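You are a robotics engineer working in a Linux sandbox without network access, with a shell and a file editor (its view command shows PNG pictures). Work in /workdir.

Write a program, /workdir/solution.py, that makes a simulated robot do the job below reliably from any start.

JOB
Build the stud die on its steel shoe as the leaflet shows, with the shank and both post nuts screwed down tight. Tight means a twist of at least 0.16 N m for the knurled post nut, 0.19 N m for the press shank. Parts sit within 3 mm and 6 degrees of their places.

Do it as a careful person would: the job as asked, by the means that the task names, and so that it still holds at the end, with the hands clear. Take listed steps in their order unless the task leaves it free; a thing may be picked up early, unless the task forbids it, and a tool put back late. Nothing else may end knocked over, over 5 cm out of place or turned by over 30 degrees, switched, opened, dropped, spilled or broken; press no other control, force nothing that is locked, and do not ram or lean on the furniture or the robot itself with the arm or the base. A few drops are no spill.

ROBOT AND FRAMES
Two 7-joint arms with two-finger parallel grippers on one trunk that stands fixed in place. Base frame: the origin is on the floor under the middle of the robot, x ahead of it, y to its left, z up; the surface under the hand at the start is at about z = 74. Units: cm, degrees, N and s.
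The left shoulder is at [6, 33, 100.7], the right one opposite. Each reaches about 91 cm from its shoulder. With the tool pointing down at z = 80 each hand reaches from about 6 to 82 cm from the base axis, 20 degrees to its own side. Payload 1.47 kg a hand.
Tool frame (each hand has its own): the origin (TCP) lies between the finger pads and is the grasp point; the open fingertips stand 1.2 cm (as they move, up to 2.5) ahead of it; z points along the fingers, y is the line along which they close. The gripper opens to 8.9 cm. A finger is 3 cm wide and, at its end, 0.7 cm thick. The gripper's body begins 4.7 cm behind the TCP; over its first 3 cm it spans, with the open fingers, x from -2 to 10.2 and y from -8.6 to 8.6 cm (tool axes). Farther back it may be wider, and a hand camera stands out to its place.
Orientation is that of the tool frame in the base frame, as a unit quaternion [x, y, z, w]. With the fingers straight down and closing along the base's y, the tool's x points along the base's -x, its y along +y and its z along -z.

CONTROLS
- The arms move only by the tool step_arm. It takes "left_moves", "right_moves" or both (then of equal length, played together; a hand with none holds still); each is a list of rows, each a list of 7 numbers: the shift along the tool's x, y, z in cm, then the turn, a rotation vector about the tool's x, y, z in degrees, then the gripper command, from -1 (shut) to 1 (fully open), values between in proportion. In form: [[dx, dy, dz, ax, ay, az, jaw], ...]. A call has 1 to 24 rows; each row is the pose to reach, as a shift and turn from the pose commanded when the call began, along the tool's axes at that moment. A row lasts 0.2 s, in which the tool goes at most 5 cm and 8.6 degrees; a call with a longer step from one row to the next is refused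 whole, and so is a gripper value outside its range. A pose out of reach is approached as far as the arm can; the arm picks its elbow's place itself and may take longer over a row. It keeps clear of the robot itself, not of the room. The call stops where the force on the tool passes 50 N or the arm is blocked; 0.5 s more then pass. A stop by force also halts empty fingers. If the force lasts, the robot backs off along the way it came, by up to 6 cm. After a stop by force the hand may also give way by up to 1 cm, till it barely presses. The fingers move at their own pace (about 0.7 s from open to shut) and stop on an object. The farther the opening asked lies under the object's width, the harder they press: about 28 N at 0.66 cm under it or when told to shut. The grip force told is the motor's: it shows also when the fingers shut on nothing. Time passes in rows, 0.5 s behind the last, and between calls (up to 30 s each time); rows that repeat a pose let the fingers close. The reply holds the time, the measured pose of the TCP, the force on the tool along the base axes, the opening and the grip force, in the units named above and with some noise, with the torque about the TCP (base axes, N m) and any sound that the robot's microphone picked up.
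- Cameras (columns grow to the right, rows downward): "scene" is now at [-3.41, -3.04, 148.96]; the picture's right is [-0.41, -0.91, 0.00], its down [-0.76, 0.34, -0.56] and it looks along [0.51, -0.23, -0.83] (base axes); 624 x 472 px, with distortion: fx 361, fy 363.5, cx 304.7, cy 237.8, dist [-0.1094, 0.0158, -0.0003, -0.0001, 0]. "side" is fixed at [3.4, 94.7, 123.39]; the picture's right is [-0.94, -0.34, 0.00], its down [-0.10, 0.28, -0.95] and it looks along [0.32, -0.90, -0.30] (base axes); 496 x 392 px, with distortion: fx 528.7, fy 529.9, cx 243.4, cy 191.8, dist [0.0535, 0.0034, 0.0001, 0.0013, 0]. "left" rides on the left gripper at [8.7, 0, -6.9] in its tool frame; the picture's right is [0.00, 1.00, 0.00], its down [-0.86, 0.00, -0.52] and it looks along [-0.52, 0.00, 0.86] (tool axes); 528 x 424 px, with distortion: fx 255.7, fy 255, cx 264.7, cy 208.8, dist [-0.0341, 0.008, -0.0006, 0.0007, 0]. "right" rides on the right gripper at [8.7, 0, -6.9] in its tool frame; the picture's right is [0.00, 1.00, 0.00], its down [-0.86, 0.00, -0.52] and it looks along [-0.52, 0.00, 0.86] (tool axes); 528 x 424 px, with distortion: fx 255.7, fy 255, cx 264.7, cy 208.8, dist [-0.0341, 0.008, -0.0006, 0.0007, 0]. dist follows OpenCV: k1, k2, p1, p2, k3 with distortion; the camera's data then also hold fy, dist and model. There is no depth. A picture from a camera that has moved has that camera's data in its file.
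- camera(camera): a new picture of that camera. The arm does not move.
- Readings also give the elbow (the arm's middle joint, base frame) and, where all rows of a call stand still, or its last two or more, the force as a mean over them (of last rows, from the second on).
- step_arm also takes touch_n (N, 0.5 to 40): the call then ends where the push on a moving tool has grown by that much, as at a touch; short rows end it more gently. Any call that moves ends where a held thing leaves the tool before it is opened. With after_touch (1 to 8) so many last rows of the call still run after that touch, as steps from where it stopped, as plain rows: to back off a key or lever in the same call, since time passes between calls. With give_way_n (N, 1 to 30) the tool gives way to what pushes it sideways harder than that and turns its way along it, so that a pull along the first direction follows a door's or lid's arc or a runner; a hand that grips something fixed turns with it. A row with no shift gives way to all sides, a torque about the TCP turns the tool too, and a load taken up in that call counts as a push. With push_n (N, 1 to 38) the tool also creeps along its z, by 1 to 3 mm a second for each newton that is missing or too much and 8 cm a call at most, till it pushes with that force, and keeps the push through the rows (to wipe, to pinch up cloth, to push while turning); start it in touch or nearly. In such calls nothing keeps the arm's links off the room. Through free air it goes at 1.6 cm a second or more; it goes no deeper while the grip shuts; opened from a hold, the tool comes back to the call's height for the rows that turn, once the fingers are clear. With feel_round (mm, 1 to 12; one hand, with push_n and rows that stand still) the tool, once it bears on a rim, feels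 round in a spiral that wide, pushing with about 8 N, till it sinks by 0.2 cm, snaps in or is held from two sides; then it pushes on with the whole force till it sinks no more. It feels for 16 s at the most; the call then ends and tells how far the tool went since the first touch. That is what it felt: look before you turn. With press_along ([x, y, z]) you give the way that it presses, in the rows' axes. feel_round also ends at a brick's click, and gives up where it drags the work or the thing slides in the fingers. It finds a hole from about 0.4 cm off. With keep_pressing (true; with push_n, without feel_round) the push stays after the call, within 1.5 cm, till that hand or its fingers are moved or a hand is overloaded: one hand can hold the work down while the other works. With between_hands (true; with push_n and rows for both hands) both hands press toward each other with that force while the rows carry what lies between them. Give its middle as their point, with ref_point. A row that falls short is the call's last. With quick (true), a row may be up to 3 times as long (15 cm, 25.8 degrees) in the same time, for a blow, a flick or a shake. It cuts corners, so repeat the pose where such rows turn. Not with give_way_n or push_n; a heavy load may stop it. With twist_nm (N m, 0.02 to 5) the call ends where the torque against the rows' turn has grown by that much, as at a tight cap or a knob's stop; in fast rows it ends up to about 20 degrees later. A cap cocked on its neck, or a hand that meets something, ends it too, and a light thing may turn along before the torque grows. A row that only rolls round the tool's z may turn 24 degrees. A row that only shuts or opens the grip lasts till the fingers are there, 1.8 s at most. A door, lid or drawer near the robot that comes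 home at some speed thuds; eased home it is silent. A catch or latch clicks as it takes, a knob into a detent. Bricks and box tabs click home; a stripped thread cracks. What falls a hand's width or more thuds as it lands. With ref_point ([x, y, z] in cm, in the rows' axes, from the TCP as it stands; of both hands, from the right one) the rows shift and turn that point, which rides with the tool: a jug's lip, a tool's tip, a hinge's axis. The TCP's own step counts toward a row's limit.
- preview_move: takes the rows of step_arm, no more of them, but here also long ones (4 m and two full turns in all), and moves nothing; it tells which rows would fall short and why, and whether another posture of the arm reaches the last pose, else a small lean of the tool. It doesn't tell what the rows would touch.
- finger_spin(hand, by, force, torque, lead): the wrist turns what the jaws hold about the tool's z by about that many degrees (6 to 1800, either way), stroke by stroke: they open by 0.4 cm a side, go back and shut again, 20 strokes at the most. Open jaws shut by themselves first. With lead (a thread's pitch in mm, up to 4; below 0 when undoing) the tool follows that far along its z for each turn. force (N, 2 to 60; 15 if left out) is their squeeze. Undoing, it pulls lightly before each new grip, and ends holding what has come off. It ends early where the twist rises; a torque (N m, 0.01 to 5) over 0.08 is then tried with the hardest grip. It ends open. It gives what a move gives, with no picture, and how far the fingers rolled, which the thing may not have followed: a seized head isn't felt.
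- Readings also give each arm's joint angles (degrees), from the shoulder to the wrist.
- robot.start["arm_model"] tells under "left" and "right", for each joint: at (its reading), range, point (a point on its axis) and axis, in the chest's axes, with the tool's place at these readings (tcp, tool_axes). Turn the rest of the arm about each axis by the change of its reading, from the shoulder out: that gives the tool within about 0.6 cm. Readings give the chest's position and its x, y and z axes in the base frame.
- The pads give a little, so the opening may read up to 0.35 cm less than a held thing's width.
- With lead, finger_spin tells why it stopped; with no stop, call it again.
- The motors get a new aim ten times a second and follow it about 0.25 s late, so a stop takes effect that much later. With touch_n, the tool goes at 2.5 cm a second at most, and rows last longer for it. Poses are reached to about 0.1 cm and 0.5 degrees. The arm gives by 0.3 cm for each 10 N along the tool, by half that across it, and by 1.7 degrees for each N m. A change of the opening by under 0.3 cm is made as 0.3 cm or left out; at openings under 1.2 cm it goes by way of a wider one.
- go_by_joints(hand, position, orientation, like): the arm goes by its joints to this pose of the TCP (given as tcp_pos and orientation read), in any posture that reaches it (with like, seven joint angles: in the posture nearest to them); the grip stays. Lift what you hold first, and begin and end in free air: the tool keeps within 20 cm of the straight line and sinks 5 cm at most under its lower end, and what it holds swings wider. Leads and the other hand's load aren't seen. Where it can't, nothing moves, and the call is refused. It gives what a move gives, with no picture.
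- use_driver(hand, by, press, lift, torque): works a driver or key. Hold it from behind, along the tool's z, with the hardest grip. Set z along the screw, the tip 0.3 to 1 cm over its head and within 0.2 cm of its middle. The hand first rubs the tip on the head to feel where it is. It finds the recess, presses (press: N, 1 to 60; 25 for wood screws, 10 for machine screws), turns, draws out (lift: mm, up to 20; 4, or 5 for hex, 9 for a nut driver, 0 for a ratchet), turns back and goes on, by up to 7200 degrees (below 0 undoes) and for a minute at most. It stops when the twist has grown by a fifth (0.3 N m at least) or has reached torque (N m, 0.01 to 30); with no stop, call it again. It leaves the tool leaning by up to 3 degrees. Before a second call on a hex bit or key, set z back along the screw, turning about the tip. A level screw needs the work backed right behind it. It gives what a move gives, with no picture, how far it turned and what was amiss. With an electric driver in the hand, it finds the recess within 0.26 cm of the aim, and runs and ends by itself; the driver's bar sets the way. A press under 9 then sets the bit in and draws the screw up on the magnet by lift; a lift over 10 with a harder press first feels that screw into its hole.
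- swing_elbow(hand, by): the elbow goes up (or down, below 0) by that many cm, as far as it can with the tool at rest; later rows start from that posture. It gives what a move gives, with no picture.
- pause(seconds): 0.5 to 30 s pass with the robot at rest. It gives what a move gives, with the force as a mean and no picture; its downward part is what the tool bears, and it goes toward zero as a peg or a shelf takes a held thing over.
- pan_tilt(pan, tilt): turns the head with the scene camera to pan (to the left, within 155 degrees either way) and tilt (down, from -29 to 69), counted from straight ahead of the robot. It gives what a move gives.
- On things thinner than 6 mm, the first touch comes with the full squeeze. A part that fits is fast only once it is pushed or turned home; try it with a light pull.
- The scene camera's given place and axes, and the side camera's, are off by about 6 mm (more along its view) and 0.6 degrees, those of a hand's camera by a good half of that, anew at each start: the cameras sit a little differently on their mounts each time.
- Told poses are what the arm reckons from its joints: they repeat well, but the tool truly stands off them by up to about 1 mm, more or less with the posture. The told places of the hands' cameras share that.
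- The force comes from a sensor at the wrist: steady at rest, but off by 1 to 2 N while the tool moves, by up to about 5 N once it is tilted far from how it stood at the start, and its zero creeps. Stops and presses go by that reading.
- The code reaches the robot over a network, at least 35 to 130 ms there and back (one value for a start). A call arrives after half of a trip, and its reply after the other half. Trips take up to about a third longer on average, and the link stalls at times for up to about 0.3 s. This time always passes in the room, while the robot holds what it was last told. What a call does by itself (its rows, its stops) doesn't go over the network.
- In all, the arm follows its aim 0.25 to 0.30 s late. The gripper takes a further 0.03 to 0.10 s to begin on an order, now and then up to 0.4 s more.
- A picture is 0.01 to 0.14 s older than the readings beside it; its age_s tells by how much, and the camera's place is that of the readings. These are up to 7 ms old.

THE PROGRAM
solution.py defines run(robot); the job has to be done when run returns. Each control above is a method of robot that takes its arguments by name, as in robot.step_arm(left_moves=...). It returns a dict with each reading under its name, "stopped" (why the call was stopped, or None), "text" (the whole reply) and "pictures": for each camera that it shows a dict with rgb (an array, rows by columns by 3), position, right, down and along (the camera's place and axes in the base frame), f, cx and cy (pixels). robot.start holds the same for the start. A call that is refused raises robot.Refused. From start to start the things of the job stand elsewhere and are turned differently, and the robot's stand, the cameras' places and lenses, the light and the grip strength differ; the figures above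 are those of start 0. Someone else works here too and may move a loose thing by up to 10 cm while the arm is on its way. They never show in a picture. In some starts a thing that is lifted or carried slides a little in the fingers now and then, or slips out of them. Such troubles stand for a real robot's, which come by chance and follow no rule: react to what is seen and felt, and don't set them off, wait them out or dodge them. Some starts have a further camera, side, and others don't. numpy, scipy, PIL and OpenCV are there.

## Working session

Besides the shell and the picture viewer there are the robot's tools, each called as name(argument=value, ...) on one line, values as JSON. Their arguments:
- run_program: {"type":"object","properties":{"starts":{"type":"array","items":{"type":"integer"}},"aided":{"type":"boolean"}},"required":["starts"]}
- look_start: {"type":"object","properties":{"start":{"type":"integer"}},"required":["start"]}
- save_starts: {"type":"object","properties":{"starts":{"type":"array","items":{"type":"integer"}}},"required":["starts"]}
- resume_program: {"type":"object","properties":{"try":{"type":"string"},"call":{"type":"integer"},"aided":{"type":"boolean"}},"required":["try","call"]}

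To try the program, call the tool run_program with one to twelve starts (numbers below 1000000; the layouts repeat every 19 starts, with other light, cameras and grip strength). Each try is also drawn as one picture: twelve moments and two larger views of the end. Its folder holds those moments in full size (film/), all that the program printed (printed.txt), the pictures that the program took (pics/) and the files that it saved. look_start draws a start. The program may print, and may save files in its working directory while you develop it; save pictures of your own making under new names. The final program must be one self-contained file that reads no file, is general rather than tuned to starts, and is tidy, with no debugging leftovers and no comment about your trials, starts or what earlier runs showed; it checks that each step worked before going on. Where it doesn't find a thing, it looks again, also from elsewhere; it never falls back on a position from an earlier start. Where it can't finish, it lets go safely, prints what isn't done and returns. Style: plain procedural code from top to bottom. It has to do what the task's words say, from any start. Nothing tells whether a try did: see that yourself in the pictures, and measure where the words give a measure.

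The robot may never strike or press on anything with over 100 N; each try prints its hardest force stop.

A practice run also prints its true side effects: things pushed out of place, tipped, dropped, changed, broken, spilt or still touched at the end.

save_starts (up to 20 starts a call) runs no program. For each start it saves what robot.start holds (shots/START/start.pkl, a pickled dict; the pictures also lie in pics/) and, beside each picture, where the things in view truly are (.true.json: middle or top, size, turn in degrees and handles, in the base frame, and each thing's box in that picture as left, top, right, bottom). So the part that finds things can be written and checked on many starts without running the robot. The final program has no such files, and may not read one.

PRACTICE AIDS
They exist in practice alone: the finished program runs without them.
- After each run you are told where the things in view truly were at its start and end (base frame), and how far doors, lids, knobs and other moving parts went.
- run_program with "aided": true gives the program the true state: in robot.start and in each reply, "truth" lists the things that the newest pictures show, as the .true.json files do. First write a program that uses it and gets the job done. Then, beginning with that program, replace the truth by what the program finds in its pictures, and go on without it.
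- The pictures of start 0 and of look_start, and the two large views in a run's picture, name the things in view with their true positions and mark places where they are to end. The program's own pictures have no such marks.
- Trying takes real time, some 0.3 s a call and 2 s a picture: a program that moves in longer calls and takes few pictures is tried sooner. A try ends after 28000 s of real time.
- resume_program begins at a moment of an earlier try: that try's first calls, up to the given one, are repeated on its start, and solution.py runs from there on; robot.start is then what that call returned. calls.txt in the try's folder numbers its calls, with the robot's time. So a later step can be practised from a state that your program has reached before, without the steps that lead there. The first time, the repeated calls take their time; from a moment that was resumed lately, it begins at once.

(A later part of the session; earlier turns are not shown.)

```bash
cd /workdir; cat src/d_survey.py
```

```text
# ------------------------------------------------------- the room and its map

WORK_AREA = (26, 54)
MAP_CELL = 0.2
MAP_SIZE = (550, 800)
MARGINS = ((1.6, 0.0), (1.0, 0.3), (0.6, 0.8), (0.2, 2.5))


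def map_cells(job, points):
    """The (column, row) of points in the height map."""
    cells = np.round((np.asarray(points)[..., :2] - job.corner) / MAP_CELL).astype(np.int32)
    return np.clip(cells, 0, np.array(MAP_SIZE, np.int32) - 1)


def map_places(job):
    """The x and y of all cells of the height map."""
    return np.meshgrid(*(job.corner[axis] + MAP_CELL * np.arange(MAP_SIZE[axis]) for axis in (0, 1)))


def paint(job, heights, thing, length, width, top):
    """Raises the map to top over a rectangle round a thing, or over a disc if width is None."""
    if width is None:
        border = ring(0, 0, 0, length / 2)[:, :2]
    else:
        border = np.array([[1, 1], [1, -1], [-1, -1], [-1, 1]]) * [length / 2, width / 2]
    mask = np.zeros(heights.shape, np.uint8)
    cv2.fillConvexPoly(mask, map_cells(job, [own_point(thing, x, y, 0) for x, y in border]), 1)
    heights[mask > 0] = np.maximum(heights[mask > 0], top)


def all_parts(job):
    return job.parts + [seat.part for seat in job.seats if seat.part]


def height_map(job, parts, ground=TABLE):
    """The heights of the ground, the shoe, the rack and these parts."""
    heights = np.full(MAP_SIZE[::-1], ground, np.float32)
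    paint(job, heights, job.shoe, 24.8, 11.2, TABLE + 2.5)
    paint(job, heights, job.rack, 17.5, 8.0, TABLE + RACK.height)
    for part in parts:
        looks = part.looks
        paint(job, heights, part, looks.length, None if looks.round else looks.width, part.position[2] + looks.height)
        if part.kind == "punch plate":
            paint(job, heights, part, 1.0, None, part.position[2] + STUD_TOP)
    return heights


def surfaces(job):
    """The heights of all that is flat enough for a fallen part to rest on."""
    return height_map(job, [part for part in all_parts(job) if not SHAPES[part.kind].round])


def chart_room(job, views):
    """Maps the table's edges, the wall, the leaflet and whatever else is not part of the job."""
    wood = evidence(views, TABLE, job.corner, MAP_SIZE, MAP_CELL, "wood")[..., 2]
    x, y = map_places(job)
    bare = cv2.erode((wood > 0.7).astype(np.uint8), np.ones((11, 11))) > 0
    job.front, job.wall = np.percentile(x[bare], 0.2) - 1.0, np.percentile(y[bare], 0.2) - 2.0
    known = cv2.dilate(height_map(job, job.parts, 0), np.ones((15, 15))) > 0
    other = cv2.morphologyEx(((wood < 0.3) & ~known).astype(np.uint8), cv2.MORPH_OPEN, np.ones((5, 5))) > 0
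    job.ground = np.where(other & (x > job.front + 2.0), TABLE + 5.0, TABLE).astype(np.float32)
    job.ground[y < job.wall] = TABLE + 100.0
    if job.leaflet:
        offsets = np.dstack([x, y]) - job.leaflet.position[:2]
        along, behind = offsets @ heading(job.leaflet.yaw)[:2], offsets @ heading(job.leaflet.yaw + 90)[:2]
        under = (np.abs(along) < 21.3) & (behind > 0) & (behind < 24)
        job.ground[under] = TABLE + np.minimum(0.8 + 1.8 * behind[under], 27.0)


def obstacles(job, without=None):
    """Height maps of all that is in the way, one for each margin, widened by it."""
    heights = height_map(job, [part for part in all_parts(job) if not without or part is not without.origin], job.ground)
    kernels = [cv2.getStructuringElement(cv2.MORPH_ELLIPSE, (2 * round(margin / MAP_CELL) + 1,) * 2) for margin, _ in MARGINS]
    return [cv2.dilate(heights, kernel) for kernel in kernels]


def gripper_points(opening, solid=False):
    """Points all over the gripper, its camera and the wrist, in the tool frame; solid fills the gap between the fingers."""
    boxes = finger_boxes(opening) + [((-2.1, 2.75), (-5.6, 5.6), (-8.7, -4.42)), ((-3.3, 3.3), (-5.6, 5.6), (-12.0, -8.7)),
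                                     ((-5.6, -2.1), (-2.2, 2.2), (-11.0, -7.5)), ((7.4, 11.1), (-2.2, 2.2), (-10.0, -6.1)),
                                     ((3.3, 11.1), (-2.2, 2.2), (-12.0, -9.7))]
    if solid:
        boxes.append(((-1.6, 1.6), (-opening / 2, opening / 2), (fingertip(opening),) * 2))
    return np.vstack([box_points(*box, 0.5) for box in boxes] + [box_points((-5, 5), (-5, 5), (-32, -12), 1.5)])


def crowding(job, maps, points, position, axes):
    """What it costs to have the tool's points at this pose: 0 with room to spare, infinite where they hit."""
    world = points @ axes.T + position
    column, row = map_cells(job, world).T
    low = world[world[:, 2] < TABLE + POST_TOP + 0.08]
    radius = np.where(low[:, 2] > TABLE + POST_TOP - 1.05, 0.5, 0.8)
    gap = min(np.min(np.linalg.norm(low[:, :2] - own_point(job.shoe, along, 0, 0)[:2], axis=1) - radius, initial=9.0)
              for along in (8.8, -8.8))
    for heights, (margin, cost) in zip(maps, MARGINS):
        if gap > margin and (world[:, 2] > heights[row, column] + 0.08).all():
            return cost + 3.0 * max(1.2 - gap, 0.0)
    return np.inf


def airspace(job, hand):
    """A function that tells how high the TCP has to be at a stance for the hand and its load to clear everything."""
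    heights = np.maximum(obstacles(job)[0], TABLE + 4.8)
    for along in (8.8, -8.8):
        paint(job, heights, Record(position=own_point(job.shoe, along, 0, 0), yaw=0), 4.8, None, TABLE + POST_TOP)
    grip = job.held
    if grip:
        load = (box_round(grip.part.shape, 0, 0.8) - 0.8 * UP) @ tool_axes(0, grip.lean) + grip.offset
        points = np.vstack([gripper_points(grip.width), load])
    else:
        points = np.vstack([gripper_points(opening, True) for opening in (2.0, 5.5, OPEN)])

    def clear_height(position, turn, tilt):
        offsets = points @ pose_of(hand, position, turn, tilt)[1].T
        column, row = map_cells(job, offsets + position).T
        return (heights[row, column] - offsets[:, 2]).max() + 0.6

    return clear_height


def unbent_way(hand, start, goal):
    """Stances from one to another; a tilted tool is righted to pass the turn at which its wrist would bend backward."""
    if start[1] * goal[1] > 0 or min(start[2], goal[2]) < 25:
        return stances_between(hand, start, goal, 3.0)
    middle = (start[0] + goal[0]) / 2, 0.0, 0.0
    return stances_between(hand, start, middle, 3.0) + stances_between(hand, middle, goal, 3.0)


def path_over(job, hand, position, yaw, tilt):
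    """Poses that take the tool over everything in the way; a load is carried no higher than is needed.

    Next to the wall, the tool does its turning before it sets out or once it has arrived.
    """
    start, goal = stance(job, hand), (np.array(position, float), wrist_turn(hand, position, yaw), tilt)
    clear_height, routes = airspace(job, hand), []
    for corners in ([start, goal], [start, (start[0], *goal[1:]), goal], [start, (goal[0], *start[1:]), goal]):
        route = [start] + [each for pair in zip(corners, corners[1:]) for each in unbent_way(hand, *pair)]
        routes.append((route, np.array([clear_height(*each) for each in route])))
        if routes[-1][1].max() < HIGH + 3:
            break
    route, needs = min(routes, key=lambda option: (option[1] > HIGH + 3).sum())
    needs = np.minimum(maximum_filter1d(needs, 3), HIGH + 3)
    if not job.held:
        needs = np.maximum(needs, [place[2] for place, _, _ in route])
    needs[[0, -1]] = np.maximum(needs[[0, -1]], [start[0][2], goal[0][2]])
    steps = np.arange(len(route))
    heights = (needs - 3.0 * np.abs(steps[:, None] - steps)).max(1)
    above = [(within_reach(hand, at_height(place, z), turn, lean)[0], turn, lean) for (place, turn, lean), z in zip(route, heights)]
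    return poses_through(hand, [start, above[0], *above, above[-1], goal])


def travel(job, hand, position, yaw, tilt, path=path_over):
    """Takes the tool to a pose along a kind of path; where that would wind the arm up, it goes by the joints, high up."""
    poses = path(job, hand, position, yaw, tilt)
    if not winds_up(job, hand, poses):
        with suppress(OutOfReach):
            pass_through(job, hand, poses)
            return
    print("  unfold", hand, job.reading[hand + "_joint angles"], np.round(position), round(yaw), tilt)  # DEV
    rise(job, hand, HIGH + 3)
    for turn, lean in ((wrist_turn(hand, position, yaw), tilt), (0, 0)):
        with suppress(Trouble):
            unfold(job, hand, at_height(position, HIGH + 5), turn, lean)
            break
    pass_through(job, hand, path(job, hand, position, yaw, tilt))


# -------------------------------------------------------------- the survey

def park(job, hand):
    """Takes an empty hand up and out of the other one's way."""
    rise(job, hand, HIGH)
    rest = np.array([30.0, job.shoe.position[1] - 33.0 if hand == "right" else 52.0, HIGH + 3])
    travel(job, hand, rest, bearing(hand, rest) - 180.0, 0, straight_path)


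def call_on(job, hand):
    """Makes this the working hand."""
    if job.working != hand:
        park(job, job.working)
        job.working = hand


def look_from(job, hand, position, turn, tilt, path):
    """A picture with the fingers wide open, from a stance or as near to it as the arm reaches."""
    call_on(job, hand)
    rise(job, hand, HIGH if path is straight_path else min(position[2], TABLE + POST_TOP + 4.0))
    job.opening[hand] = OPEN
    travel(job, hand, *within_reach(hand, position, turn, tilt), tilt, path)
    view = look(job, hand)
    view.stance = position, turn, tilt, path
    return view


def look_down(job, hand, spot, z=HIGH):
    """A picture of the table round a spot, from above everything that stands on it."""
    return look_from(job, hand, at_height(spot, z) - 6.0 * heading(bearing(hand, spot)), 0, 20, straight_path)


def look_round(job, hand, position):
    """Three pictures from all round a position of the tool, or from as far above it as is needed."""
    position = np.maximum(position, [-np.inf, job.wall + 15.0, 0])
    turns = (-110, 0, 110) if job.working != hand or stance(job, hand)[1] < 0 else (110, 0, -110)
    clear_height = airspace(job, hand)
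    z = np.clip(max(clear_height(position, turn, 0) for turn in turns) + 1.5, position[2], HIGH + 3)
    return [look_from(job, hand, at_height(position, z), turn, 0, path_over) for turn in turns]


def find_shoe(job):
    for hand in HANDS:
        position, axes = job.aim[hand]
        follow(job, hand, straight_path(job, hand, at_height(position, 114.0), *attitude(axes)))
    unfold(job, "left", (30.0, 52.0, 112.0), 0, 0)
    unfold(job, "right", (44.0, -20.0, 112.0), 0, 20)
    for spot in ((52, -18), (40, -18), (66, -18), (52, -38), (52, 8)):
        shoe = search([look_down(job, "right", spot, 112.0)], SHOE, spot, (28, 36), yaws=np.arange(0, 180, 2.5))[0]
        if shoe.score > 0.58:
            return shoe
    raise Hopeless("the shoe was not found")


def calibrate(job, hand):
    """Finds how the camera sits on the gripper, from its fingers and from the shoe seen all round."""
    def model(numbers, view):
        pockets = placed(POCKETS, numbers[6:9], turned([numbers[9], numbers[10], 0]) @ turned([0, 0, numbers[11]]))
        return np.vstack([pockets, placed(FINGER_EDGES, view.position, view.axes)]), numbers[:6]

    call_on(job, hand)
    spread = [0.25, 0.25, 0.35, 0.3, 0.3, 0.3, 0.5, 0.5, 0.1, 0.2, 0.2, 1.0]
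    for turns, needed in (((135, 45, -45, -135), 0.75), ((-110, -20, 70, 145), 0.65), ((120, 30, -60, -145), 0.55)):
        travel(job, hand, *within_reach(hand, at_height(job.shoe.position, HIGH), turns[0], 0), 0, straight_path)
        views = []
        for turn, z in zip(turns, (TABLE + 20, TABLE + 26) * 2):
            glide(job, hand, *within_reach(hand, at_height(job.shoe.position, z), turn, 0), 0)
            views.append(look(job, hand))
        fits = [fit_edges(views, model, [0, 0, depth, 0, 0, 0, *job.shoe.position, 0, 0, job.shoe.yaw], spread,
                          (16, 11, 7, 5, 3, 2, 1.5), -1, True) for depth in (-0.5, 0.0, 0.5)]
        numbers, support = max(fits, key=lambda fit: fit[1])
        print("cal", hand, np.round(numbers, 2), round(support, 2))  # DEV
        if support > needed:
            job.mount[hand][:] = numbers[:6]
            job.shoe_for[hand] = Record(position=at_height(numbers[6:8], TABLE), yaw=numbers[11])
            return
    raise Hopeless("the %s camera could not be calibrated" % hand)


def sweep(job, hand):
    """Pictures of this hand's side of the table."""
    return [look_down(job, hand, job.shoe.position[:2] + (x, -MIRROR[hand] * y))
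            for x, y in ((-8, 10), (10, 10), (12, 36), (-8, 36))]


def blank_leaflet(job, views):
    """Leaves the leaflet, with its drawings of the parts, out of the views."""
    if job.leaflet:
        blank_out(views, np.array([own_point(job.leaflet, along, 0.5 * up, TABLE + 0.866 * up)
                                   for along in np.linspace(-21.2, 21.2, 15) for up in np.linspace(0, 30, 11)]))


def missing(job):
    """The kinds of which a part is neither fitted nor known to be anywhere."""
    return [kind for kind in SHAPES
            if sum(seat.kind == kind for seat in job.seats) > sum(part.kind == kind for part in all_parts(job))]


def laid_out(job, views, kind):
    """Yields what looks like a part of a kind as the parts are laid out, best first, where nothing else is."""
    posture = "lying" if kind == "shank" else "standing"
    area = (job.rack.position, 8, TABLE + 0.3) if kind in RACKED else (job.middle, WORK_AREA, TABLE)
    for found in search(views, POSTURES[posture][kind], *area, count=60):
        taken = [(job.shoe, 25.5, 12.0)] + [(job.rack, 18.0, 8.5)] * (kind not in RACKED)
        taken += [(part, part.looks.length + 1.5, part.looks.width + 1.5) for part in job.parts]
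        if found.score > 0.45 and not any(covers(*place, found.position) for place in taken):
            yield loose(kind, found, posture)


def survey(job, views):
    """Finds the leaflet, the rack and the parts, and maps the room."""
    job.corner, job.middle, job.table_views = job.shoe.position[:2] - (55, 75), job.shoe.position + [3, 0, 0], views
    leaflet = search(views, LEAFLET, job.shoe.position + [17, 0, 0], (14, 24))[0]
    job.leaflet = leaflet if leaflet.score > 0.6 else None
    blank_leaflet(job, views)
    job.rack = search(views, RACK, job.middle, WORK_AREA)[0]
    for kind in SHAPES:
        for part in laid_out(job, views, kind):
            if kind in missing(job):
                job.parts.append(part)
    print("survey", [(p.kind.split()[-1], int(100 * p.score)) for p in job.parts])  # DEV
    chart_room(job, views)


# ------------------------------------------- parts that were moved or have fallen

def new_edges(view, old):
    """For each pixel, how many edges near it an older view from about the same pose had not, and its weight."""
    plane = np.array([[1, 0, 0], [0, 1, 0], [0, 0, TABLE + 2.0], [0, 0, 1]])
    before = cv2.warpPerspective(old.layers, camera_matrix(old) @ plane @ np.linalg.inv(camera_matrix(view) @ plane),
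                                 view.free.shape[::-1], flags=cv2.INTER_LINEAR | cv2.WARP_INVERSE_MAP)
    now, then = (np.sqrt(sum((cv2.Sobel(layers[..., :3], -1, *order, scale=1 / 8) ** 2).sum(2) for order in ((1, 0), (0, 1))))
                 for layers in (view.layers, before))
    weight = cv2.erode(np.minimum(view.layers[..., 3], before[..., 3]), np.ones((5, 5)))
    fresh = np.clip((now - 1.3 * cv2.dilate(then, np.ones((3, 3))) - 0.01) / 0.03, 0, 1)
    return cv2.GaussianBlur(np.dstack([fresh * weight, weight]), (0, 0), 3.0)


def novelty(job, views, old_views):
    """A map of how much has newly appeared just over the surfaces, as a mean over views."""
    points, total = np.dstack([*map_places(job), surfaces(job) + 0.9]), np.zeros((*MAP_SIZE[::-1], 2), np.float32)
    for view, old in zip(views, old_views):
        pixels = project(view, points.reshape(-1, 3)).reshape(total.shape).astype(np.float32)
        total += cv2.remap(new_edges(view, old), pixels, None, cv2.INTER_LINEAR)
    return cv2.GaussianBlur(total[..., 0] / (total[..., 1] + 0.1), (0, 0), 3.5)


def newest_places(job, news):
    """The peaks of a novelty map that lie on the table and within reach: (position, strength), strongest first."""
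    x, y = map_places(job)
    near = np.minimum(*(np.hypot(x - shoulder[0], y - shoulder[1]) for shoulder in SHOULDER.values())) < 80.0
    news, places = news * (near & (x > job.front) & (y > job.wall)), []
    for _ in range(3 + len(missing(job))):
        row, column = np.unravel_index(news.argmax(), news.shape)
        places.append((np.array([x[row, column], y[row, column], TABLE]), news[row, column]))
        cv2.circle(news, (int(column), int(row)), int(3.5 / MAP_CELL), 0.0, -1)
    return places


def fit_standing(views, part):
    """Refines the place and height of a part that stands; gives the share of its edges that is seen."""
    def model(numbers, _):
        return placed(part.looks.edges, numbers[:3], turned([0, 0, numbers[3]])), None

    numbers, support = fit_edges(views, model, [*part.position, part.yaw], [0.1, 0.1, 0.2, 1.0])
    part.position, part.yaw = numbers[:3], numbers[3]
    return support


def shades_at(view, points):
    """How light some points are in a view."""
    pixels = project(view, points)[None].astype(np.float32)
    return cv2.remap(view.layers, pixels, None, cv2.INTER_LINEAR)[0, :, :3].mean(1)


def is_domed(views, part):
    """Whether a pin's upper end is its domed top, which gleams, and not its evenly shaded foot."""
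    disc = np.vstack([ring(0, 0, 3.35, radius, int(70 * radius)) for radius in (0.1, 0.2, 0.3)])[:, :3] + part.position
    return np.mean([shades_at(view, disc).std() for view in views]) > 0.14


def clashes(part, other):
    """Whether a find lies within a part that is known already."""
    apart = part.position - other.position
    return np.linalg.norm(apart) < 1.0 or (other.looks.round and distance(apart, (0, 0)) < other.looks.width / 2
                                           and abs(apart[2]) < other.looks.height - 0.5)


def appraise(job, views, kinds, place, news):
    """The part of one of these kinds, in any posture near a place, that the views and a novelty map show best."""
    heights, finds = surfaces(job), []
    column, row = map_cells(job, place)
    levels = np.unique(heights[max(row - 10, 0):row + 11, max(column - 10, 0):column + 11])
    in_the_open = cv2.dilate(obstacles(job)[0], np.ones((13, 13)))[row, column] == TABLE
    for kind, (posture, shapes), level in product(kinds, POSTURES.items(), levels):
        span = 1.0 + 0.45 * max(SHAPES[kind].length, SHAPES[kind].height)
        hole = 1.5 if level < TABLE + 2.0 else 1.2
        for above in (-0.5, 0, 0.5, 1.0) if posture == "lying" else (-hole, -0.6, 0, 0.6):
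            if kind in shapes and level + above >= TABLE and not (above and in_the_open):
                finds += [loose(kind, found, posture, stray=True, askew=above not in (0, -hole))
                          for found in search(views, shapes[kind], place, span, level + above, count=3)]
    finds = [part for part in finds if not any(clashes(part, other) for other in all_parts(job))]
    part = max(finds, key=lambda part: part.score + 0.15 * part.lying + 0.5 * news.T[tuple(map_cells(job, part.position))])
    support = 0  # DEV
    if part.lying:
        part.askew |= part.score < part.looks.clear
    else:
        floor, support = part.position[2], fit_standing(views, part)
        part.askew |= part.score < 0.5 or part.score + support < part.looks.clear or abs(part.position[2] - floor) > 0.35
        part.position = at_height(part.position, floor)
        if part.kind == "nest pin":
            part = loose(part.kind, part, "standing" if is_domed(views, part) else "inverted", stray=True, askew=part.askew)
    print("  appraise", part.kind, "lying" if part.lying else "inverted" if part.inverted else "standing", "askew" * int(part.askew), np.round(part.position, 2), round(part.yaw), round(part.score, 2), round(support, 2), [round(max([p.score for p in finds if (p.lying, p.inverted) == key], default=0), 2) for key in ((0, 0), (0, 1), (1, 0))])  # DEV
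    return part


def identify(job, kinds, place, news):
    """Looks at a place from all round for a part of one of these kinds. After letdowns there, no posture counts as sure."""
    hand = min(HANDS, key=lambda hand: distance(place, SHOULDER[hand]) + 15.0 * (hand == "left"))
    column, row = map_cells(job, place)
    views = look_round(job, hand, at_height(place, surfaces(job)[row, column] + 12.0))
    blank_leaflet(job, views)
    views[-1].tag = "identify", kinds, place  # DEV
    part = appraise(job, views, kinds, place, news)
    part.sure = not part.askew
    part.askew |= sum(distance(letdown, part.position) < 1.5 for letdown in job.letdowns) > 1
    return part


def hunt(job, views, news):
    """Looks closely at the places where missing parts may be, likeliest first, and lists what is there."""
    newest = newest_places(job, news)
    leads = [lead for lead in newest if lead[1] > 0.3]
    leads += [(part.position, 0.0) for part in job.struck_off[:-4:-1] if part.kind in missing(job)]
    leads += [(part.position, 0.0) for kind in missing(job) for part in islice(laid_out(job, views, kind), 1) if part.score > 0.55]
    leads += [lead for lead in newest if 0.12 < lead[1] <= 0.3]
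    print("  leads", missing(job), [(np.round(p[:2], 1).tolist(), round(float(s), 2)) for p, s in leads])  # DEV
    doubtful, visited = [], []
    for place, strength in leads:
        if not missing(job) or any(distance(place, other) < 1.0 for other in visited):
            continue
        visited.append(place)
        with suppress(OutOfReach):
            part = identify(job, missing(job), place, news)
            if part.sure:
                job.parts.append(part)
            elif strength > 0.12:
                letdowns = sum(distance(letdown, part.position) < 1.5 for letdown in job.letdowns)
                doubtful.append((strength + part.score - 0.08 * letdowns, part))
    for merit, part in sorted(doubtful, key=lambda find: -find[0]):
        if merit > 0.5 and part.kind in missing(job):
            job.parts.append(part)


def survey_again(job, shift=(0, 0, 0)):
    """Takes the earlier pictures anew, strikes off the parts that are gone, and hunts for them where things have appeared."""
    die_views = [look_from(job, view.hand, *view.stance) for view in job.die_views]
    views = [look_from(job, view.hand, view.stance[0] + shift, *view.stance[1:]) for view in job.table_views]
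    blank_leaflet(job, views + die_views)
    print("  again", [(p.kind.split()[-1], int(100 * p.score), int(100 * search(views, p.looks, p.position, 0.4, p.position[2], [p.yaw])[0].score)) for p in job.parts])  # DEV
    for part in job.parts:
        score = search(views, part.looks, part.position, 0.4, part.position[2], [part.yaw])[0].score
        if part.stray or score < part.score - 0.15 and not any(shift):
            strike_off(job, part)
    for part in job.parts if any(shift) else ():
        blank_out(views, box_round(part.looks, 0.4) @ turned([0, 0, part.yaw]).T + part.position)
    die = np.vstack([box_points((-13.5, 13.5), (-6.5, 6.5), (0, 2.6), 99), box_points((-11, 11), (-3, 3), (0, 17), 99)])
    blank_out(views, die @ turned([0, 0, job.shoe.yaw]).T + job.shoe.position)
    hunt(job, views, np.maximum(novelty(job, views, job.table_views), novelty(job, die_views, job.die_views)))


def strike_off(job, part):
    job.parts = [other for other in job.parts if other is not part.origin]
    job.struck_off.append(part)
```

```bash
cd /workdir; sed -n 298,352p src/e_handle.py; cat inject.py rec.py tb.py
```

```text
    else: print("  grab", part.kind, hand, grip.tilt, round(grip.shift, 2), "turn", part.turn, "gap", way.gap, "tips", round(part.shape.height - part.shape.depth, 1), np.round(part.position, 1), round(way.yaw), round(way.cost, 1))  # DEV
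    axes, opening = tool_axes(way.yaw, grip.tilt), job.opening[hand]
    position = foot_of(part) - axes @ grip.offset
    glide(job, hand, position + 4.5 * UP, way.yaw, grip.tilt, 2.5)
    touched = feel_toward(job, hand, position, way.yaw, grip.tilt, 4.0, 0.45)
    print("  down", np.round(axes.T @ (tcp(job, hand) - position), 2), job.reading["stopped"])  # DEV
    if touched and tcp(job, hand)[2] > position[2] + 0.25:
        raise let_down(job, part, "is in the way of the fingers")
    grip.offset, grip.pose = axes.T @ (foot_of(part) - tcp(job, hand)) * [1, 0, 1], (position, way.yaw, grip.tilt)
    set_jaws(job, hand, 0.0)
    grip.width = opening_of(job, hand)
    print("  grip", grip.width, np.round(grip.offset, 2), job.reading[hand + "_ft_force"], job.reading[hand + "_joint angles"])  # DEV
    if not (grip.width > 0.6 if part.askew else -0.45 < grip.width - part.shape.width < 0.25):
        set_jaws(job, hand, max(opening, grip.width + 0.5))
        raise let_down(job, part, "was not gripped")
    job.held = grip
    strike_off(job, part)


def take(job, way):
    """Grips a part and lifts it, unless it is stuck."""
    close_on(job, way)
    if feel_toward(job, way.hand, job.aim[way.hand][0] + 3.0 * UP, way.yaw, way.grip.tilt, 20.0, 0.5):
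        let_go(job, way.hand)
        raise let_down(job, way.grip.part, "does not come up")
    check_held(job, way.hand)


def measure_held(job, view):
    """Corrects the grip by how the held part is seen to sit in the fingers; it may have slid down or swung in them."""
    grip = job.held
    shape, level = SHAPES[grip.part.kind], tool_axes(0, grip.lean).T

    def model(numbers, _):
        foot = view.position + view.axes @ (grip.offset + level @ numbers[:3])
        return placed(np.vstack([shape.edges, shape.foot]), foot, view.axes @ level @ turned([0, *numbers[3:]])), None

    fits = []
    for slide in (0.0, 0.3, 0.55, 0.8):
        spread = ([0.05, 0.03, 0.15] if slide else [0.12, 0.03, 0.03]) + ([1.5, 1e-3] if shape.round else [0.3, 0.3])
        numbers, support = fit_edges([view], model, [0, 0, -slide, 0, 0], spread, (4, 3, 2, 1.5))
        fits.append((support - 0.17 * bool(slide), numbers))
    support, numbers = max(fits, key=lambda fit: fit[0])
    print("  held", np.round(numbers[:3], 2), np.round(numbers[3:], 2), [round(f[0], 2) for f in fits])  # DEV
    view.tag = "held", grip.part.kind, model(numbers, 0)[0], model(np.zeros(5), 0)[0]  # DEV
    if support > (0.3 if numbers[2] < -0.2 else 0.4):
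        grip.offset, grip.twist = grip.offset + level @ numbers[:3], numbers[4]
        if abs(numbers[3]) > 2.5:
            grip.lean -= numbers[3]
            if grip.part.kind in SCREWED:
                raise Trouble("the %s sits askew in the fingers" % grip.part.kind)


def let_go(job, hand, gap=0.7):
    set_jaws(job, hand, opening_of(job, hand) + gap)
"""dev: opens the jaws now and then while a part is held, to exercise the recovery"""
import numpy as np, copy, die
P=0.3; KINDS=None; SEED=1
class Dropper:
    def __init__(s,tape):
        s.t=tape; s.rng=np.random.default_rng(int(abs(tape.start['right_tcp_pos'][0]*1e2+tape.start['left_tcp_pos'][1]*1e4))+SEED); s.grip=None; s.count={}
    def __getattr__(s,n): return getattr(s.t,n)
    def step_arm(s,**kw):
        job=die.JOB; key=[k for k in kw if k.endswith('_moves')][0]; rows=kw[key]
        if job.held is not None and rows[0][6]==-1:
            kind=job.held.part.kind
            if job.held is not s.grip:
                s.grip=job.held; s.rows=None
                if s.rng.random()<P and s.count.get(kind,0)<2 and (not job.held.part.stray or kind=='shank') and (KINDS is None or kind in KINDS): s.rows=int(s.rng.integers(7,32))
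            if s.rows is not None:
                if s.rows<len(rows):
                    jaw=(job.held.width+0.5)/4.44-1; k=s.rows
                    if k>14: s.rows=0; return s.t.step_arm(**kw)
                    rest=[r[:6]+[jaw] for r in (rows[k:k+4]+rows[-1:]*4)[:4]]
                    r=s.t.step_arm(**{key:rows[:k]+rest+[rest[-1][:6]+[-1]]*4})
                    if r[key[:-6]+'_grip_width']>0.5 or r['stopped']: r=s.t.step_arm(**{key:[[0]*6+[-1]]*4})
                    s.rows=None; s.count[kind]=s.count.get(kind,0)+1
                    print('INJECT',kind,r[key[:-6]+'_tcp_pos'],r[key[:-6]+'_grip_width']); r=dict(r)
                    r['text']+=' left the tool'
                    if r[key[:-6]+'_grip_width']>0.5: s.t.step_arm(**{key:[[0]*6+[jaw]]*4}); job.opening[key[:-6]]=(jaw+1)*4.44
                    return r
                s.rows-=len(rows)
        return s.t.step_arm(**kw)
def truth(job,kind,n=30):
    T={}
    for nm,k,r in job.robot.log[-n:]:
        if nm=='camera':
            t=r.get('truth',[]); t=t.get('things',[]) if isinstance(t,dict) else t
            for x in t:
                if x['name']==kind: T[tuple(x['centre'])]=(x['tilt'],round(x.get('yaw',0)))
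    return T
def hook(job):
    ident=die.identify
    def identify(job,kinds,place,news):
        n=len(job.robot.log); p=ident(job,kinds,place,news)
        print('IDENT ? |',','.join(kinds),'|',len(job.robot.log)-1,'|',np.round(place,2).tolist(),'| 0 |',{k:v for kind in kinds for k,v in truth(job,kind,len(job.robot.log)-n).items() if die.distance(k,place)<6}); return p
    die.identify=identify
    for seat in job.seats:
        print(seat.kind, job.reading["time"], "call", len(job.robot.log) - 1)
        try: die.fill(job,seat)
        except die.Hopeless as e:
            print('GAVE UP',seat.kind,e,'; looking again',truth(job,seat.kind,80))
            if seat.kind in ('stop collar','die spring','punch plate','keeper plate'): raise
            die.free_hand(job); job.parts=[p for p in job.parts if not (p.kind==seat.kind and (p.stray or p.perched))]
            seat.part=die.at_home(job,seat,'right')
            if sum(p.kind==seat.kind for p in die.all_parts(job))>sum(s.kind==seat.kind for s in job.seats): job.parts.pop([p.kind for p in job.parts].index(seat.kind))
    die.park(job,job.working)
def run(tape):
    die.MOVES_PER_SEAT=20; die.HOOK=hook; die.run(Dropper(tape))
import pickle, cv2, numpy as np, traceback
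CODE=open('/workdir/die.py').read()
def pack(r):
    r=dict(r); r['pictures']={k:{**p,'rgb':cv2.imencode('.png',p['rgb'])[1]} for k,p in (r.get('pictures') or {}).items()}; return r
def unpack(r):
    r=dict(r); r['pictures']={k:{**p,'rgb':cv2.imdecode(p['rgb'],1)} for k,p in r['pictures'].items()}; return r
class Refused(Exception): pass
class End(BaseException): pass
class Tape:
    """records calls to a live robot; first replays `old` (a log) for `upto` calls"""
    def __init__(s,robot=None,old=None,upto=None):
        s.robot=robot; s.old=pickle.load(open(old,'rb')) if old else None
        s.upto=0 if not old else (len(s.old)-1 if upto is None else upto)
        s.log=[s.old[0]] if old else [('start',{},pack(robot.start))]
        s.start=unpack(s.log[0][2]); s.Refused=robot.Refused if robot else Refused
    def __getattr__(s,name):
        def call(**kw):
            n=len(s.log)
            if n<=s.upto:
                nm,k,r=s.old[n]
                if nm!=name: raise End(f'replay diverged at call {n}: {nm} vs {name}')
                s.log.append(s.old[n])
                if isinstance(r,str): raise s.Refused(r)
                return unpack(r)
            if s.robot is None: raise End('end of tape')
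            try: r=getattr(s.robot,name)(**kw)
            except s.Refused as e: s.log.append((name,kw,str(e))); raise
            s.log.append((name,kw,pack(r))); return r
        return call
def play(robot,fn,old=None,upto=None):
    t=Tape(robot,old,upto)
    import contextlib
    f=open('out.txt','w',buffering=1)
    try:
        with contextlib.redirect_stdout(f): fn(t)
    except Exception: traceback.print_exc(file=f)
    finally: f.close(); L=open('out.txt').read().split('\n'); print(sum('left the tool' in str(c[2]['text']) for c in t.log[1:] if isinstance(c[2],dict)),'slips',sum(l.startswith('INJECT') for l in L),'injected',sum('looking again' in l for l in L),'troubles',' / '.join(l.strip()[:70] for l in L if l.startswith(('GAVE','die.','Not fitted','The die','Stopping')) or 'Error' in l or 'Refused' in l)[:300]); pickle.dump(t.log,open('log.pkl','wb')); open('code.txt','w').write(CODE); pass
# the blocks of a run that end in giving up, compactly
import sys,re
run=sys.argv[1]; pick=sys.argv[2] if len(sys.argv)>2 else 'GAVE UP'
L=open(f'runs/{run}/out.txt').read().split('\n'); blocks=[]
for l in L:
    if re.match(r'^[a-z ]+ [\d.]+ call \d+',l): blocks.append([l])
    elif blocks: blocks[-1].append(l)
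for b in blocks:
    if any(re.search(pick,l) for l in b):
        out=[]
        for l in b:
            l=re.sub(r'\s+',' ',l.strip()).replace('[ ','[').replace(' ]',']').replace('; looking again','!!')
            for k in ('nest ','bronze ','post ','stop ','die ','headed ','the '): l=l.replace(k,'')
            if l.startswith(('again','unfold','base','leads')) or not l: continue
            if l.startswith('down') and 'stopped' not in l: continue
            if l.startswith('down'): l=l[:l.index(']')+1]+' touch'
            if l.startswith('grip'): l=' '.join(l.split()[:2])
            if l.startswith('inspect'): l=' '.join(l.split()[:4])
            if l.startswith('IDENT'): p=l.split('|'); l='#'+p[2].strip()+p[-1]
            if l.startswith('TROUBLE'): l='@'+l.split()[3]
            out.append(l[:130])
        print(' | '.join(out)[:int(sys.argv[3]) if len(sys.argv)>3 else 4000]); print()
```

```bash
cd /workdir; for s in 111 119; do echo "== $s"; python3 tb.py 026_start$s 'GAVE UP' 5000; done
```

```text
== 111
nut 3793.4 call 1465 | appraise nut standing askew [59.57 43.97 74.6] 0 0.69 0.56 [0.69, 0.69, 0.31] | #1504 {} | appraise nut standing askew [56.4 27.44 74.6] 0 0.49 0.17 [0.49, 0.49, 0.31] | #1511 {} | appraise nut lying askew [37.49 -18.28 74.] 0 0.03 0 [0.03, 0.03, 0.03] | #1520 {} | appraise nut standing askew [56.36 22.9 74.3] 0 0.49 0.15 [0.49, 0.49, 0.16] | #1528 {} | appraise nut lying askew [36.69 -16.98 74.] 10 0.03 0 [0.04, 0.04, 0.05] | #1537 {} | nut cannot be reached!! | @1537 | appraise nut standing askew [56.38 26.62 74.6] 0 0.5 0.17 [0.5, 0.5, 0.29] | #1572 {} | appraise nut standing askew [49.46 43.95 74.6] 0 0.7 0.57 [0.7, 0.7, 0.29] | #1580 {} | appraise nut lying askew [37.34 -19.03 74.] 170 0.03 0 [0.05, 0.05, 0.04] | #1589 {} | appraise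 nut standing askew [56.45 22.93 74.6] 0 0.51 0.14 [0.51, 0.51, 0.28] | #1599 {} | appraise nut lying askew [37.39 -16.98 74.] 10 0.03 0 [0.04, 0.04, 0.06] | #1608 {} | nut cannot be reached!! | @1608 | appraise nut standing askew [56.3 22.97 74.6] 0 0.52 0.2 [0.52, 0.52, 0.29] | #1643 {} | appraise nut standing askew [56.24 27.28 75.2] 0 0.49 0.16 [0.49, 0.49, 0.3] | #1649 {} | appraise nut standing askew [49.46 43.91 74.6] 0 0.71 0.54 [0.71, 0.71, 0.3] | #1655 {} | appraise nut lying askew [37.34 -21.28 74.] 40 0.03 0 [0.04, 0.04, 0.03] | #1664 {} | appraise nut lying askew [36.84 -18.18 74.] 170 0.03 0 [0.03, 0.03, 0.06] | #1670 {} | appraise nut standing askew [56.3 23.04 74.6] 0 0.5 0.19 [0.5, 0.5, 0.28] | #1705 {} | appraise nut standing askew [56.28 27.16 74.6] 0 0.49 0.18 [0.49, 0.49, 0.3] | #1711 {} | appraise nut standing askew [59.57 43.94 74.6] 0 0.7 0.57 [0.7, 0.7, 0.3] | #1717 {} | appraise nut lying askew [39.14 -19.93 74.] 10 0.03 0 [0.04, 0.04, 0.04] | #1726 {} | appraise nut lying askew [37.44 -15.18 74.] 10 0.03 0 [0.03, 0.03, 0.05] | #1732 {} | appraise nut standing askew [56.77 -69.88 74.] 0 0.27 0.16 [0.27, 0.27, 0.12] | #1768 {} | appraise nut standing askew [34.87 -69.8 74.] 0 0.31 0.19 [0.31, 0.31, 0.13] | #1776 {} | appraise nut lying askew [63.39 -69.48 74.] 90 0.13 0 [0.26, 0.26, 0.13] | #1782 {} | appraise nut standing askew [39.09 -69.83 74.] 0 0.3 0.12 [0.3, 0.3, 0.15] | #1790 {} | appraise nut standing askew [56.31 22.97 74.6] 0 0.51 0.19 [0.51, 0.51, 0.24] | #1798 {} | appraise nut standing askew [56.4 26.6 74.6] 0 0.49 0.19 [0.49, 0.49, 0.29] | #1804 {} | nut cannot be reached!! | @1804 | appraise nut standing askew [32.67 -70.32 74.] 0 0.31 0.09 [0.31, 0.31, 0.14] | #1839 {} | appraise nut standing askew [56.31 22.96 74.6] 0 0.51 0.19 [0.51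, 0.51, 0.27] | #1847 {} | appraise nut standing askew [56.28 27.1 74.6] 0 0.5 0.19 [0.5, 0.5, 0.3] | #1853 {} | appraise nut standing askew [49.44 43.96 74.6] 0 0.69 0.54 [0.69, 0.69, 0.29] | #1859 {} | appraise nut lying askew [37.34 -19.18 74.] 170 0.03 0 [0.04, 0.04, 0.04] | #1868 {} | appraise nut lying askew [36.84 -16.68 74.] 10 0.03 0 [0.04, 0.04, 0.06] | #1874 {} | appraise nut standing askew [35.67 -69.84 74.] 0 0.3 0.14 [0.3, 0.3, 0.15] | #1909 {} | appraise nut standing askew [56.5 22.72 74.6] 0 0.52 0.15 [0.52, 0.52, 0.25] | #1919 {} | appraise nut standing askew [56.42 26.68 74.6] 0 0.5 0.17 [0.5, 0.5, 0.31] | #1925 {} | appraise nut standing askew [49.46 43.97 74.6] 0 0.69 0.61 [0.69, 0.69, 0.29] | #1931 {} | appraise nut lying askew [37.04 -20.68 74.] 170 0.03 0 [0.04, 0.04, 0.04] | #1940 {} | appraise nut lying askew [36.84 -18.18 74.] 10 0.03 0 [0.04, 0.04, 0.05] | #1946 {} | appraise nut standing askew [60.01 -70.01 74.] 0 0.25 0.12 [0.27, 0.27, 0.11] | #1979 {} | appraise nut standing askew [57.74 -69.92 74.] 0 0.26 0.15 [0.26, 0.26, 0.14] | #1985 {} | appraise nut standing askew [60.49 -69.81 74.] 0 0.27 0.22 [0.27, 0.27, 0.12] | #1991 {} | appraise nut standing askew [71.28 -69.87 74.] 0 0.29 0.11 [0.29, 0.29, 0.13] | #1997 {} | appraise nut standing askew [36.31 -69.98 74.] 0 0.3 0.12 [0.3, 0.3, 0.14] | #2003 {} | appraise nut standing askew [56.3 23.03 74.6] 0 0.51 0.18 [0.51, 0.51, 0.27] | #2013 {} | appraise nut standing askew [56.27 26.93 74.6] 0 0.5 0.2 [0.5, 0.5, 0.29] | #2019 {} | nut cannot be reached!! | @2019 | appraise nut lying askew [59.86 -69.26 74.5] 90 0.13 0 [0.27, 0.27, 0.13] | #2055 {} | appraise nut standing askew [34.23 -69.98 74.] 0 0.31 0.1 [0.31, 0.31, 0.14] | #2063 {} | appraise nut standing askew [56.45 23.41 74.6] 0 0.51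 0.19 [0.51, 0.51, 0.26] | #2071 {} | appraise nut standing askew [59.57 43.97 74.6] 0 0.7 0.57 [0.7, 0.7, 0.32] | #2077 {} | appraise nut standing askew [56.33 27.51 74.6] 0 0.5 0.2 [0.5, 0.5, 0.32] | #2084 {} | appraise nut lying askew [37.34 -19.28 74.] 170 0.03 0 [0.05, 0.05, 0.04] | #2093 {} | appraise nut lying askew [36.84 -16.78 74.] 10 0.04 0 [0.04, 0.04, 0.06] | #2099 {} | nut cannot be reached!! | @2099 | appraise nut standing askew [56.2 27.3 75.2] 0 0.49 0.19 [0.5, 0.5, 0.31] | #2131 {} | appraise nut lying askew [61.36 -68.51 74.5] 60 0.12 0 [0.26, 0.26, 0.12] | #2141 {} | appraise nut standing askew [32

== 119
nut 1863.3 call 746 | sight nut right 0 0.0 170 0.0 0.95 0.96 [0.01 0.01] 0.0 | grip 2.81 | INJECT nut [54.95, -6.24, 93.18] 0.0 | part slipped out of fingers!! | @759 | inspect nut 0.28 0.3 | appraise nut lying askew [36.74 -35.94 74.] 0 0.03 0 [0.14, 0.14, 0.03] | #798 {} | appraise nut standing askew [54.39 38.99 74.6] 0 0.7 0.62 [0.7, 0.7, 0.29] | #806 {} | appraise nut standing [50.81 -14.02 76.5] 0 0.64 0.73 [0.64, 0.64, 0.31] | #815 {} | nut cannot be reached!! | @815 | inspect nut 0.29 0.29 | appraise nut standing [50.84 -14.03 76.5] 0 0.63 0.72 [0.63, 0.63, 0.31] | #856 {} | nut cannot be reached!! | @856 | inspect nut 0.29 0.3 | appraise nut standing [50.83 -14.02 76.5] 0 0.63 0.7 [0.63, 0.63, 0.3] | #899 {} | nut cannot be reached!! | @899 | inspect nut 0.27 0.3 | appraise nut standing askew [50.85 -14. 76.5] 0 0.61 0.68 [0.61, 0.61, 0.3] | #940 {} | appraise nut standing askew [54.38 38.96 74.6] 0 0.7 0.59 [0.7, 0.7, 0.28] | #950 {} | appraise nut standing askew [61.33 22.14 74.3] 0 0.51 0.16 [0.51, 0.51, 0.28] | #957 {} | appraise nut standing askew [61.52 17.94 74.6] 0 0.51 0.21 [0.51, 0.51, 0.24] | #963 {} | appraise nut lying askew [42.33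 -23.6 74.] 0 0.03 0 [0.03, 0.03, 0.03] | #972 {} | nut cannot be reached!! | @972 | inspect nut 0.29 0.32 | appraise nut standing [50.82 -14.01 76.5] 0 0.64 0.73 [0.64, 0.64, 0.31] | #1013 {} | nut cannot be reached!! | @1013 | inspect nut 0.28 0.28 | appraise nut standing [50.82 -14.01 76.5] 0 0.64 0.68 [0.64, 0.64, 0.31] | #1056 {} | nut cannot be reached!! | @1056 | inspect nut 0.29 0.29 | appraise nut standing [50.84 -14. 76.5] 0 0.64 0.7 [0.64, 0.64, 0.31] | #1099 {} | nut cannot be reached!! | @1099 | inspect nut 0.29 0.33 | appraise nut standing [50.83 -14.03 76.5] 0 0.63 0.7 [0.63, 0.63, 0.3] | #1140 {} | nut cannot be reached!! | @1140 | inspect nut 0.28 0.27 | appraise nut standing [50.8 -14.04 76.5] 0 0.64 0.73 [0.64, 0.64, 0.29] | #1183 {} | nut cannot be reached!! | @1183 | GAVE UP nut nut could not be fitted !! {}
```

```bash
cd /workdir; for s in 113 114; do echo "== $s"; python3 tb.py 026_start$s 'GAVE UP' 3500; done; sed -n 60,85p runs/026_start121/out.txt | cut -c1-200
```

```text
== 113
pin 638.7 call 299 | sight pin right 0 0.0 200 0.3 0.91 0.73 [0.03 -0.02] 0.0 | grip 1.2 | held [-0.08 0. 0.] [1.96 -0.] [0.6, 0.28, 0.33, -0.01] | INJECT pin [52.96, -23.78, 82.25] 0.0 | part slipped out of fingers!! | @315 | inspect pin 0.5 0.44 | appraise pin lying [52.32 -24.7 76.5] 60 0.42 0 [0.48, 0.49, 0.42] | #356 {(52.3, -24.8, 77.1): (89, -39), (46.9, -23.8, 77.0): (0, -101)} | pin cannot be reached!! | @356 | inspect pin 0.49 0.44 | appraise pin lying [52.32 -24.7 76.5] 60 0.4 0 [0.46, 0.48, 0.4] | #399 {(52.3, -24.8, 77.1): (89, -39), (46.9, -23.8, 77.0): (0, -101)} | pin cannot be reached!! | @399 | inspect pin 0.49 0.39 | appraise pin lying [52.32 -24.7 76.5] 60 0.41 0 [0.46, 0.49, 0.41] | #440 {(52.3, -24.8, 77.1): (89, -39), (46.9, -23.8, 77.0): (0, -101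)} | pin cannot be reached!! | @440 | inspect pin 0.47 0.38 | appraise pin lying askew [52.32 -24.7 76.5] 60 0.4 0 [0.47, 0.51, 0.4] | #481 {(52.3, -24.8, 77.1): (89, -39), (46.9, -23.8, 77.0): (0, -101)} | appraise pin standing askew [53.6 16.46 76.4] 0 0.6 0.45 [0.6, 0.6, 0.31] | #489 {} | appraise pin standing askew [53.61 16.11 76.4] 0 0.6 0.44 [0.58, 0.6, 0.3] | #495 {} | grab pin right 0 1.35 turn 0 gap 2.4 tips 0.6 [53.6 16.1 75.6] 180 2.5 | grip 0.0 | pin was not gripped!! | @503 | inspect pin 0.49 0.27 | appraise pin lying [52.32 -24.7 76.5] 60 0.41 0 [0.46, 0.49, 0.41] | #544 {(52.3, -24.8, 77.1): (89, -39), (46.9, -23.8, 77.0): (0, -101)} | pin cannot be reached!! | @544 | inspect pin 0.48 0.36 | appraise pin lying [52.32 -24.7 76.5] 60 0.41 0 [0.57, 0.57, 0.41] | #585 {(52.3, -24.8, 77.1): (89, -39), (46.9, -23.8, 77.0): (0, -101)} | pin cannot be reached!! | @585 | inspect pin 0.5 0.35 | appraise pin lying [52.32 -24.7 76.5] 60 0.42 0 [0.48, 0.5, 0.42] | #626 {(52.3, -24.8, 77.1): (89, -39), (46.9, -23.8, 77.0): (0, -101)} | pin cannot be reached!! | @626 | inspect pin 0.49 0.39 | appraise pin lying [52.32 -24.7 76.5] 60 0.4 0 [0.46, 0.5, 0.4] | #667 {(52.3, -24.8, 77.1): (89, -39), (46.9, -23.8, 77.0): (0, -101)} | pin cannot be reached!! | @667 | inspect pin 0.5 0.32 | appraise pin lying askew [52.32 -24.7 76.] 50 0.4 0 [0.46, 0.48, 0.4] | #708 {(52.3, -24.8, 77.1): (89, -39), (46.9, -23.8, 77.0): (0, -101)} | appraise pin standing askew [53.63 16.41 76.4] 0 0.59 0.39 [0.59, 0.58, 0.31] | #718 {} | appraise pin lying [52.32 -24.7 76.5] 60 0.41 0 [0.48, 0.5, 0.41] | #752 {(52.3, -24.8, 77.1): (89, -39), (46.9, -23.8, 77.0): (0, -101)} | GAVE UP pin pin could not be fitted !! {(52.3, -24.8, 77.1): (89, -39), (46.9, -23.8, 77.0): (0, -101), (46.9, -16.2, 77.0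): (0, -

== 114
pin 301.3 call 145 | sight pin right 0 0.0 190 0.8 0.87 0.68 [-0.08 0.08] 0.0 | grip 1.17 | INJECT pin [53.03, -26.17, 83.39] 0.0 | part slipped out of fingers!! | @158 | inspect pin 0.49 0.23 | appraise pin lying [62.75 -22.41 74.] 90 0.75 0 [0.43, 0.39, 0.75] | #201 {(62.8, -22.6, 74.6): (90, 177)} | pin cannot be reached!! | @201 | inspect pin 0.49 0.29 | appraise pin lying [62.8 -22.41 74.] 90 0.76 0 [0.33, 0.34, 0.76] | #243 {(62.8, -22.6, 74.6): (90, 177)} | pin cannot be reached!! | @243 | inspect pin 0.49 0.3 | appraise pin lying [62.8 -22.41 74.] 90 0.75 0 [0.38, 0.37, 0.75] | #283 {(62.8, -22.6, 74.6): (90, 177)} | pin cannot be reached!! | @283 | inspect pin 0.49 0.3 | appraise pin lying [62.75 -22.51 74.] 90 0.74 0 [0.37, 0.36, 0.74] | #325 {(62.8, -22.6, 74.6): (90, 177)} | pin cannot be reached!! | @325 | inspect pin 0.51 0.33 | appraise pin lying [62.8 -22.51 74.] 90 0.78 0 [0.39, 0.35, 0.78] | #367 {(62.8, -22.6, 74.6): (90, 177)} | pin cannot be reached!! | @367 | inspect pin 0.5 0.32 | appraise pin lying [62.75 -22.51 74.] 90 0.74 0 [0.37, 0.34, 0.74] | #409 {(62.8, -22.6, 74.6): (90, 177)} | pin cannot be reached!! | @409 | inspect pin 0.49 0.3 | appraise pin lying [62.8 -22.41 74.] 90 0.76 0 [0.37, 0.4, 0.76] | #450 {(62.8, -22.6, 74.6): (90, 177)} | pin cannot be reached!! | @450 | inspect pin 0.5 0.44 | appraise pin lying [62.75 -22.51 74.] 90 0.75 0 [0.36, 0.37, 0.75] | #492 {(62.8, -22.6, 74.6): (90, 177)} | pin cannot be reached!! | @492 | inspect pin 0.51 0.3 | appraise pin lying [62.8 -22.56 74.] 90 0.74 0 [0.37, 0.34, 0.74] | #534 {(62.8, -22.6, 74.6): (90, 177)} | pin cannot be reached!! | @534 | GAVE UP pin pin could not be fitted !! {(46.9, -26.2, 77.0): (0, -80), (52.0, 3.0, 76.0): (0, -90), (52.0, -1.0, 76.0): (0, -90), 

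  down [0.02 0.03 0.03] None
  grip 1.16 [-0.02 -0.    4.79] [-0.7, 0.2, 0.2] [45.0, 58.0, 6.7, 58.1, -6.3, 64.3, 41.3]
INJECT nest pin [52.78, -2.0, 94.61] 0.0
the part slipped out of the fingers; looking again
TROUBLE at call 237 490.5 [52.78 -2.   94.61] 0.0
  inspect nest pin 0.5 0.26 [ 0.54  0.29 -0.02] -90.0
  again [('plate', 92, 92), ('plate', 84, 83), ('spring', 92, 92), ('spring', 89, 88), ('nut', 97, 97), ('nut', 95, 95), ('collar', 87, 89), ('collar', 83, 83), ('shank', 69, 69), ('dowel', 93, 93), (
  leads ['nest pin'] [([52.1, 11.0], 0.38), ([51.8, 19.0], 0.0), ([51.9, 17.8], 0.14)]
  appraise nest pin lying askew [54.68 12.84 74.5 ] 0 0.42 0 [0.47, 0.47, 0.42]
IDENT ? | nest pin | 277 | [52.13, 11.04, 74.0] | 0 | {(52.3, 11.9, 75.6): (44, -2)}
  appraise nest pin standing askew [53.67 18.43 76.4 ] 0 0.58 0.38 [0.57, 0.58, 0.26]
IDENT ? | nest pin | 285 | [51.83, 19.04, 74.3] | 0 | {(52.0, 23.0, 76.0): (0, -90)}
  appraise nest pin inverted askew [51.96 19.79 74.3 ] 0 0.57 0.26 [0.56, 0.57, 0.29]
IDENT ? | nest pin | 291 | [51.93, 17.84, 74.0] | 0 | {(52.0, 23.0, 76.0): (0, -90), (52.3, 11.9, 75.6): (44, -2)}
the nest pin cannot be reached; looking again
TROUBLE at call 291 596.0 [51.92 17.82 87.8 ] 8.88
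  inspect nest pin 0.54 0.38 [ 0.46 -0.39 -0.1 ] -89.9
  unfold left [5.1, 43.7, 65.6, 61.4, -39.0, 95.4, -91.4] [ 30.  52. 108.] -142 0
  again [('plate', 92, 92), ('plate', 84, 84), ('spring', 92, 92), ('spring', 89, 89), ('nut', 97, 97), ('nut', 95, 95), ('collar', 87, 89), ('collar', 83, 83), ('shank', 69, 70), ('dowel', 93, 93), (
  leads ['nest pin'] [([52.1, 11.0], 0.41), ([54.7, 12.8], 0.0), ([51.8, 19.0], 0.0), ([51.9, 18.0], 0.14)]
  appraise nest pin standing askew [52.48 13.32 74.6 ] 0 0.49 0.5 [0.46, 0.49, 0.41]
IDENT ? | nest pin | 335 | [52.13, 11.04, 74.0] | 0 | {(52.3, 11.9, 75.6): (44, -2)}
  appraise nest pin lying  [55.73 12.99 74.  ] 0 0.5 0 [0.55, 0.55, 0.5]
IDENT ? | nest pin | 342 | [54.68, 12.84, 74.5] | 0 | {(52.3, 11.9, 75.6): (44, -2)}
the nest pin cannot be reached; looking again
TROUBLE at call 342 704.3 [54.62 12.87 87.78] 8.88
```

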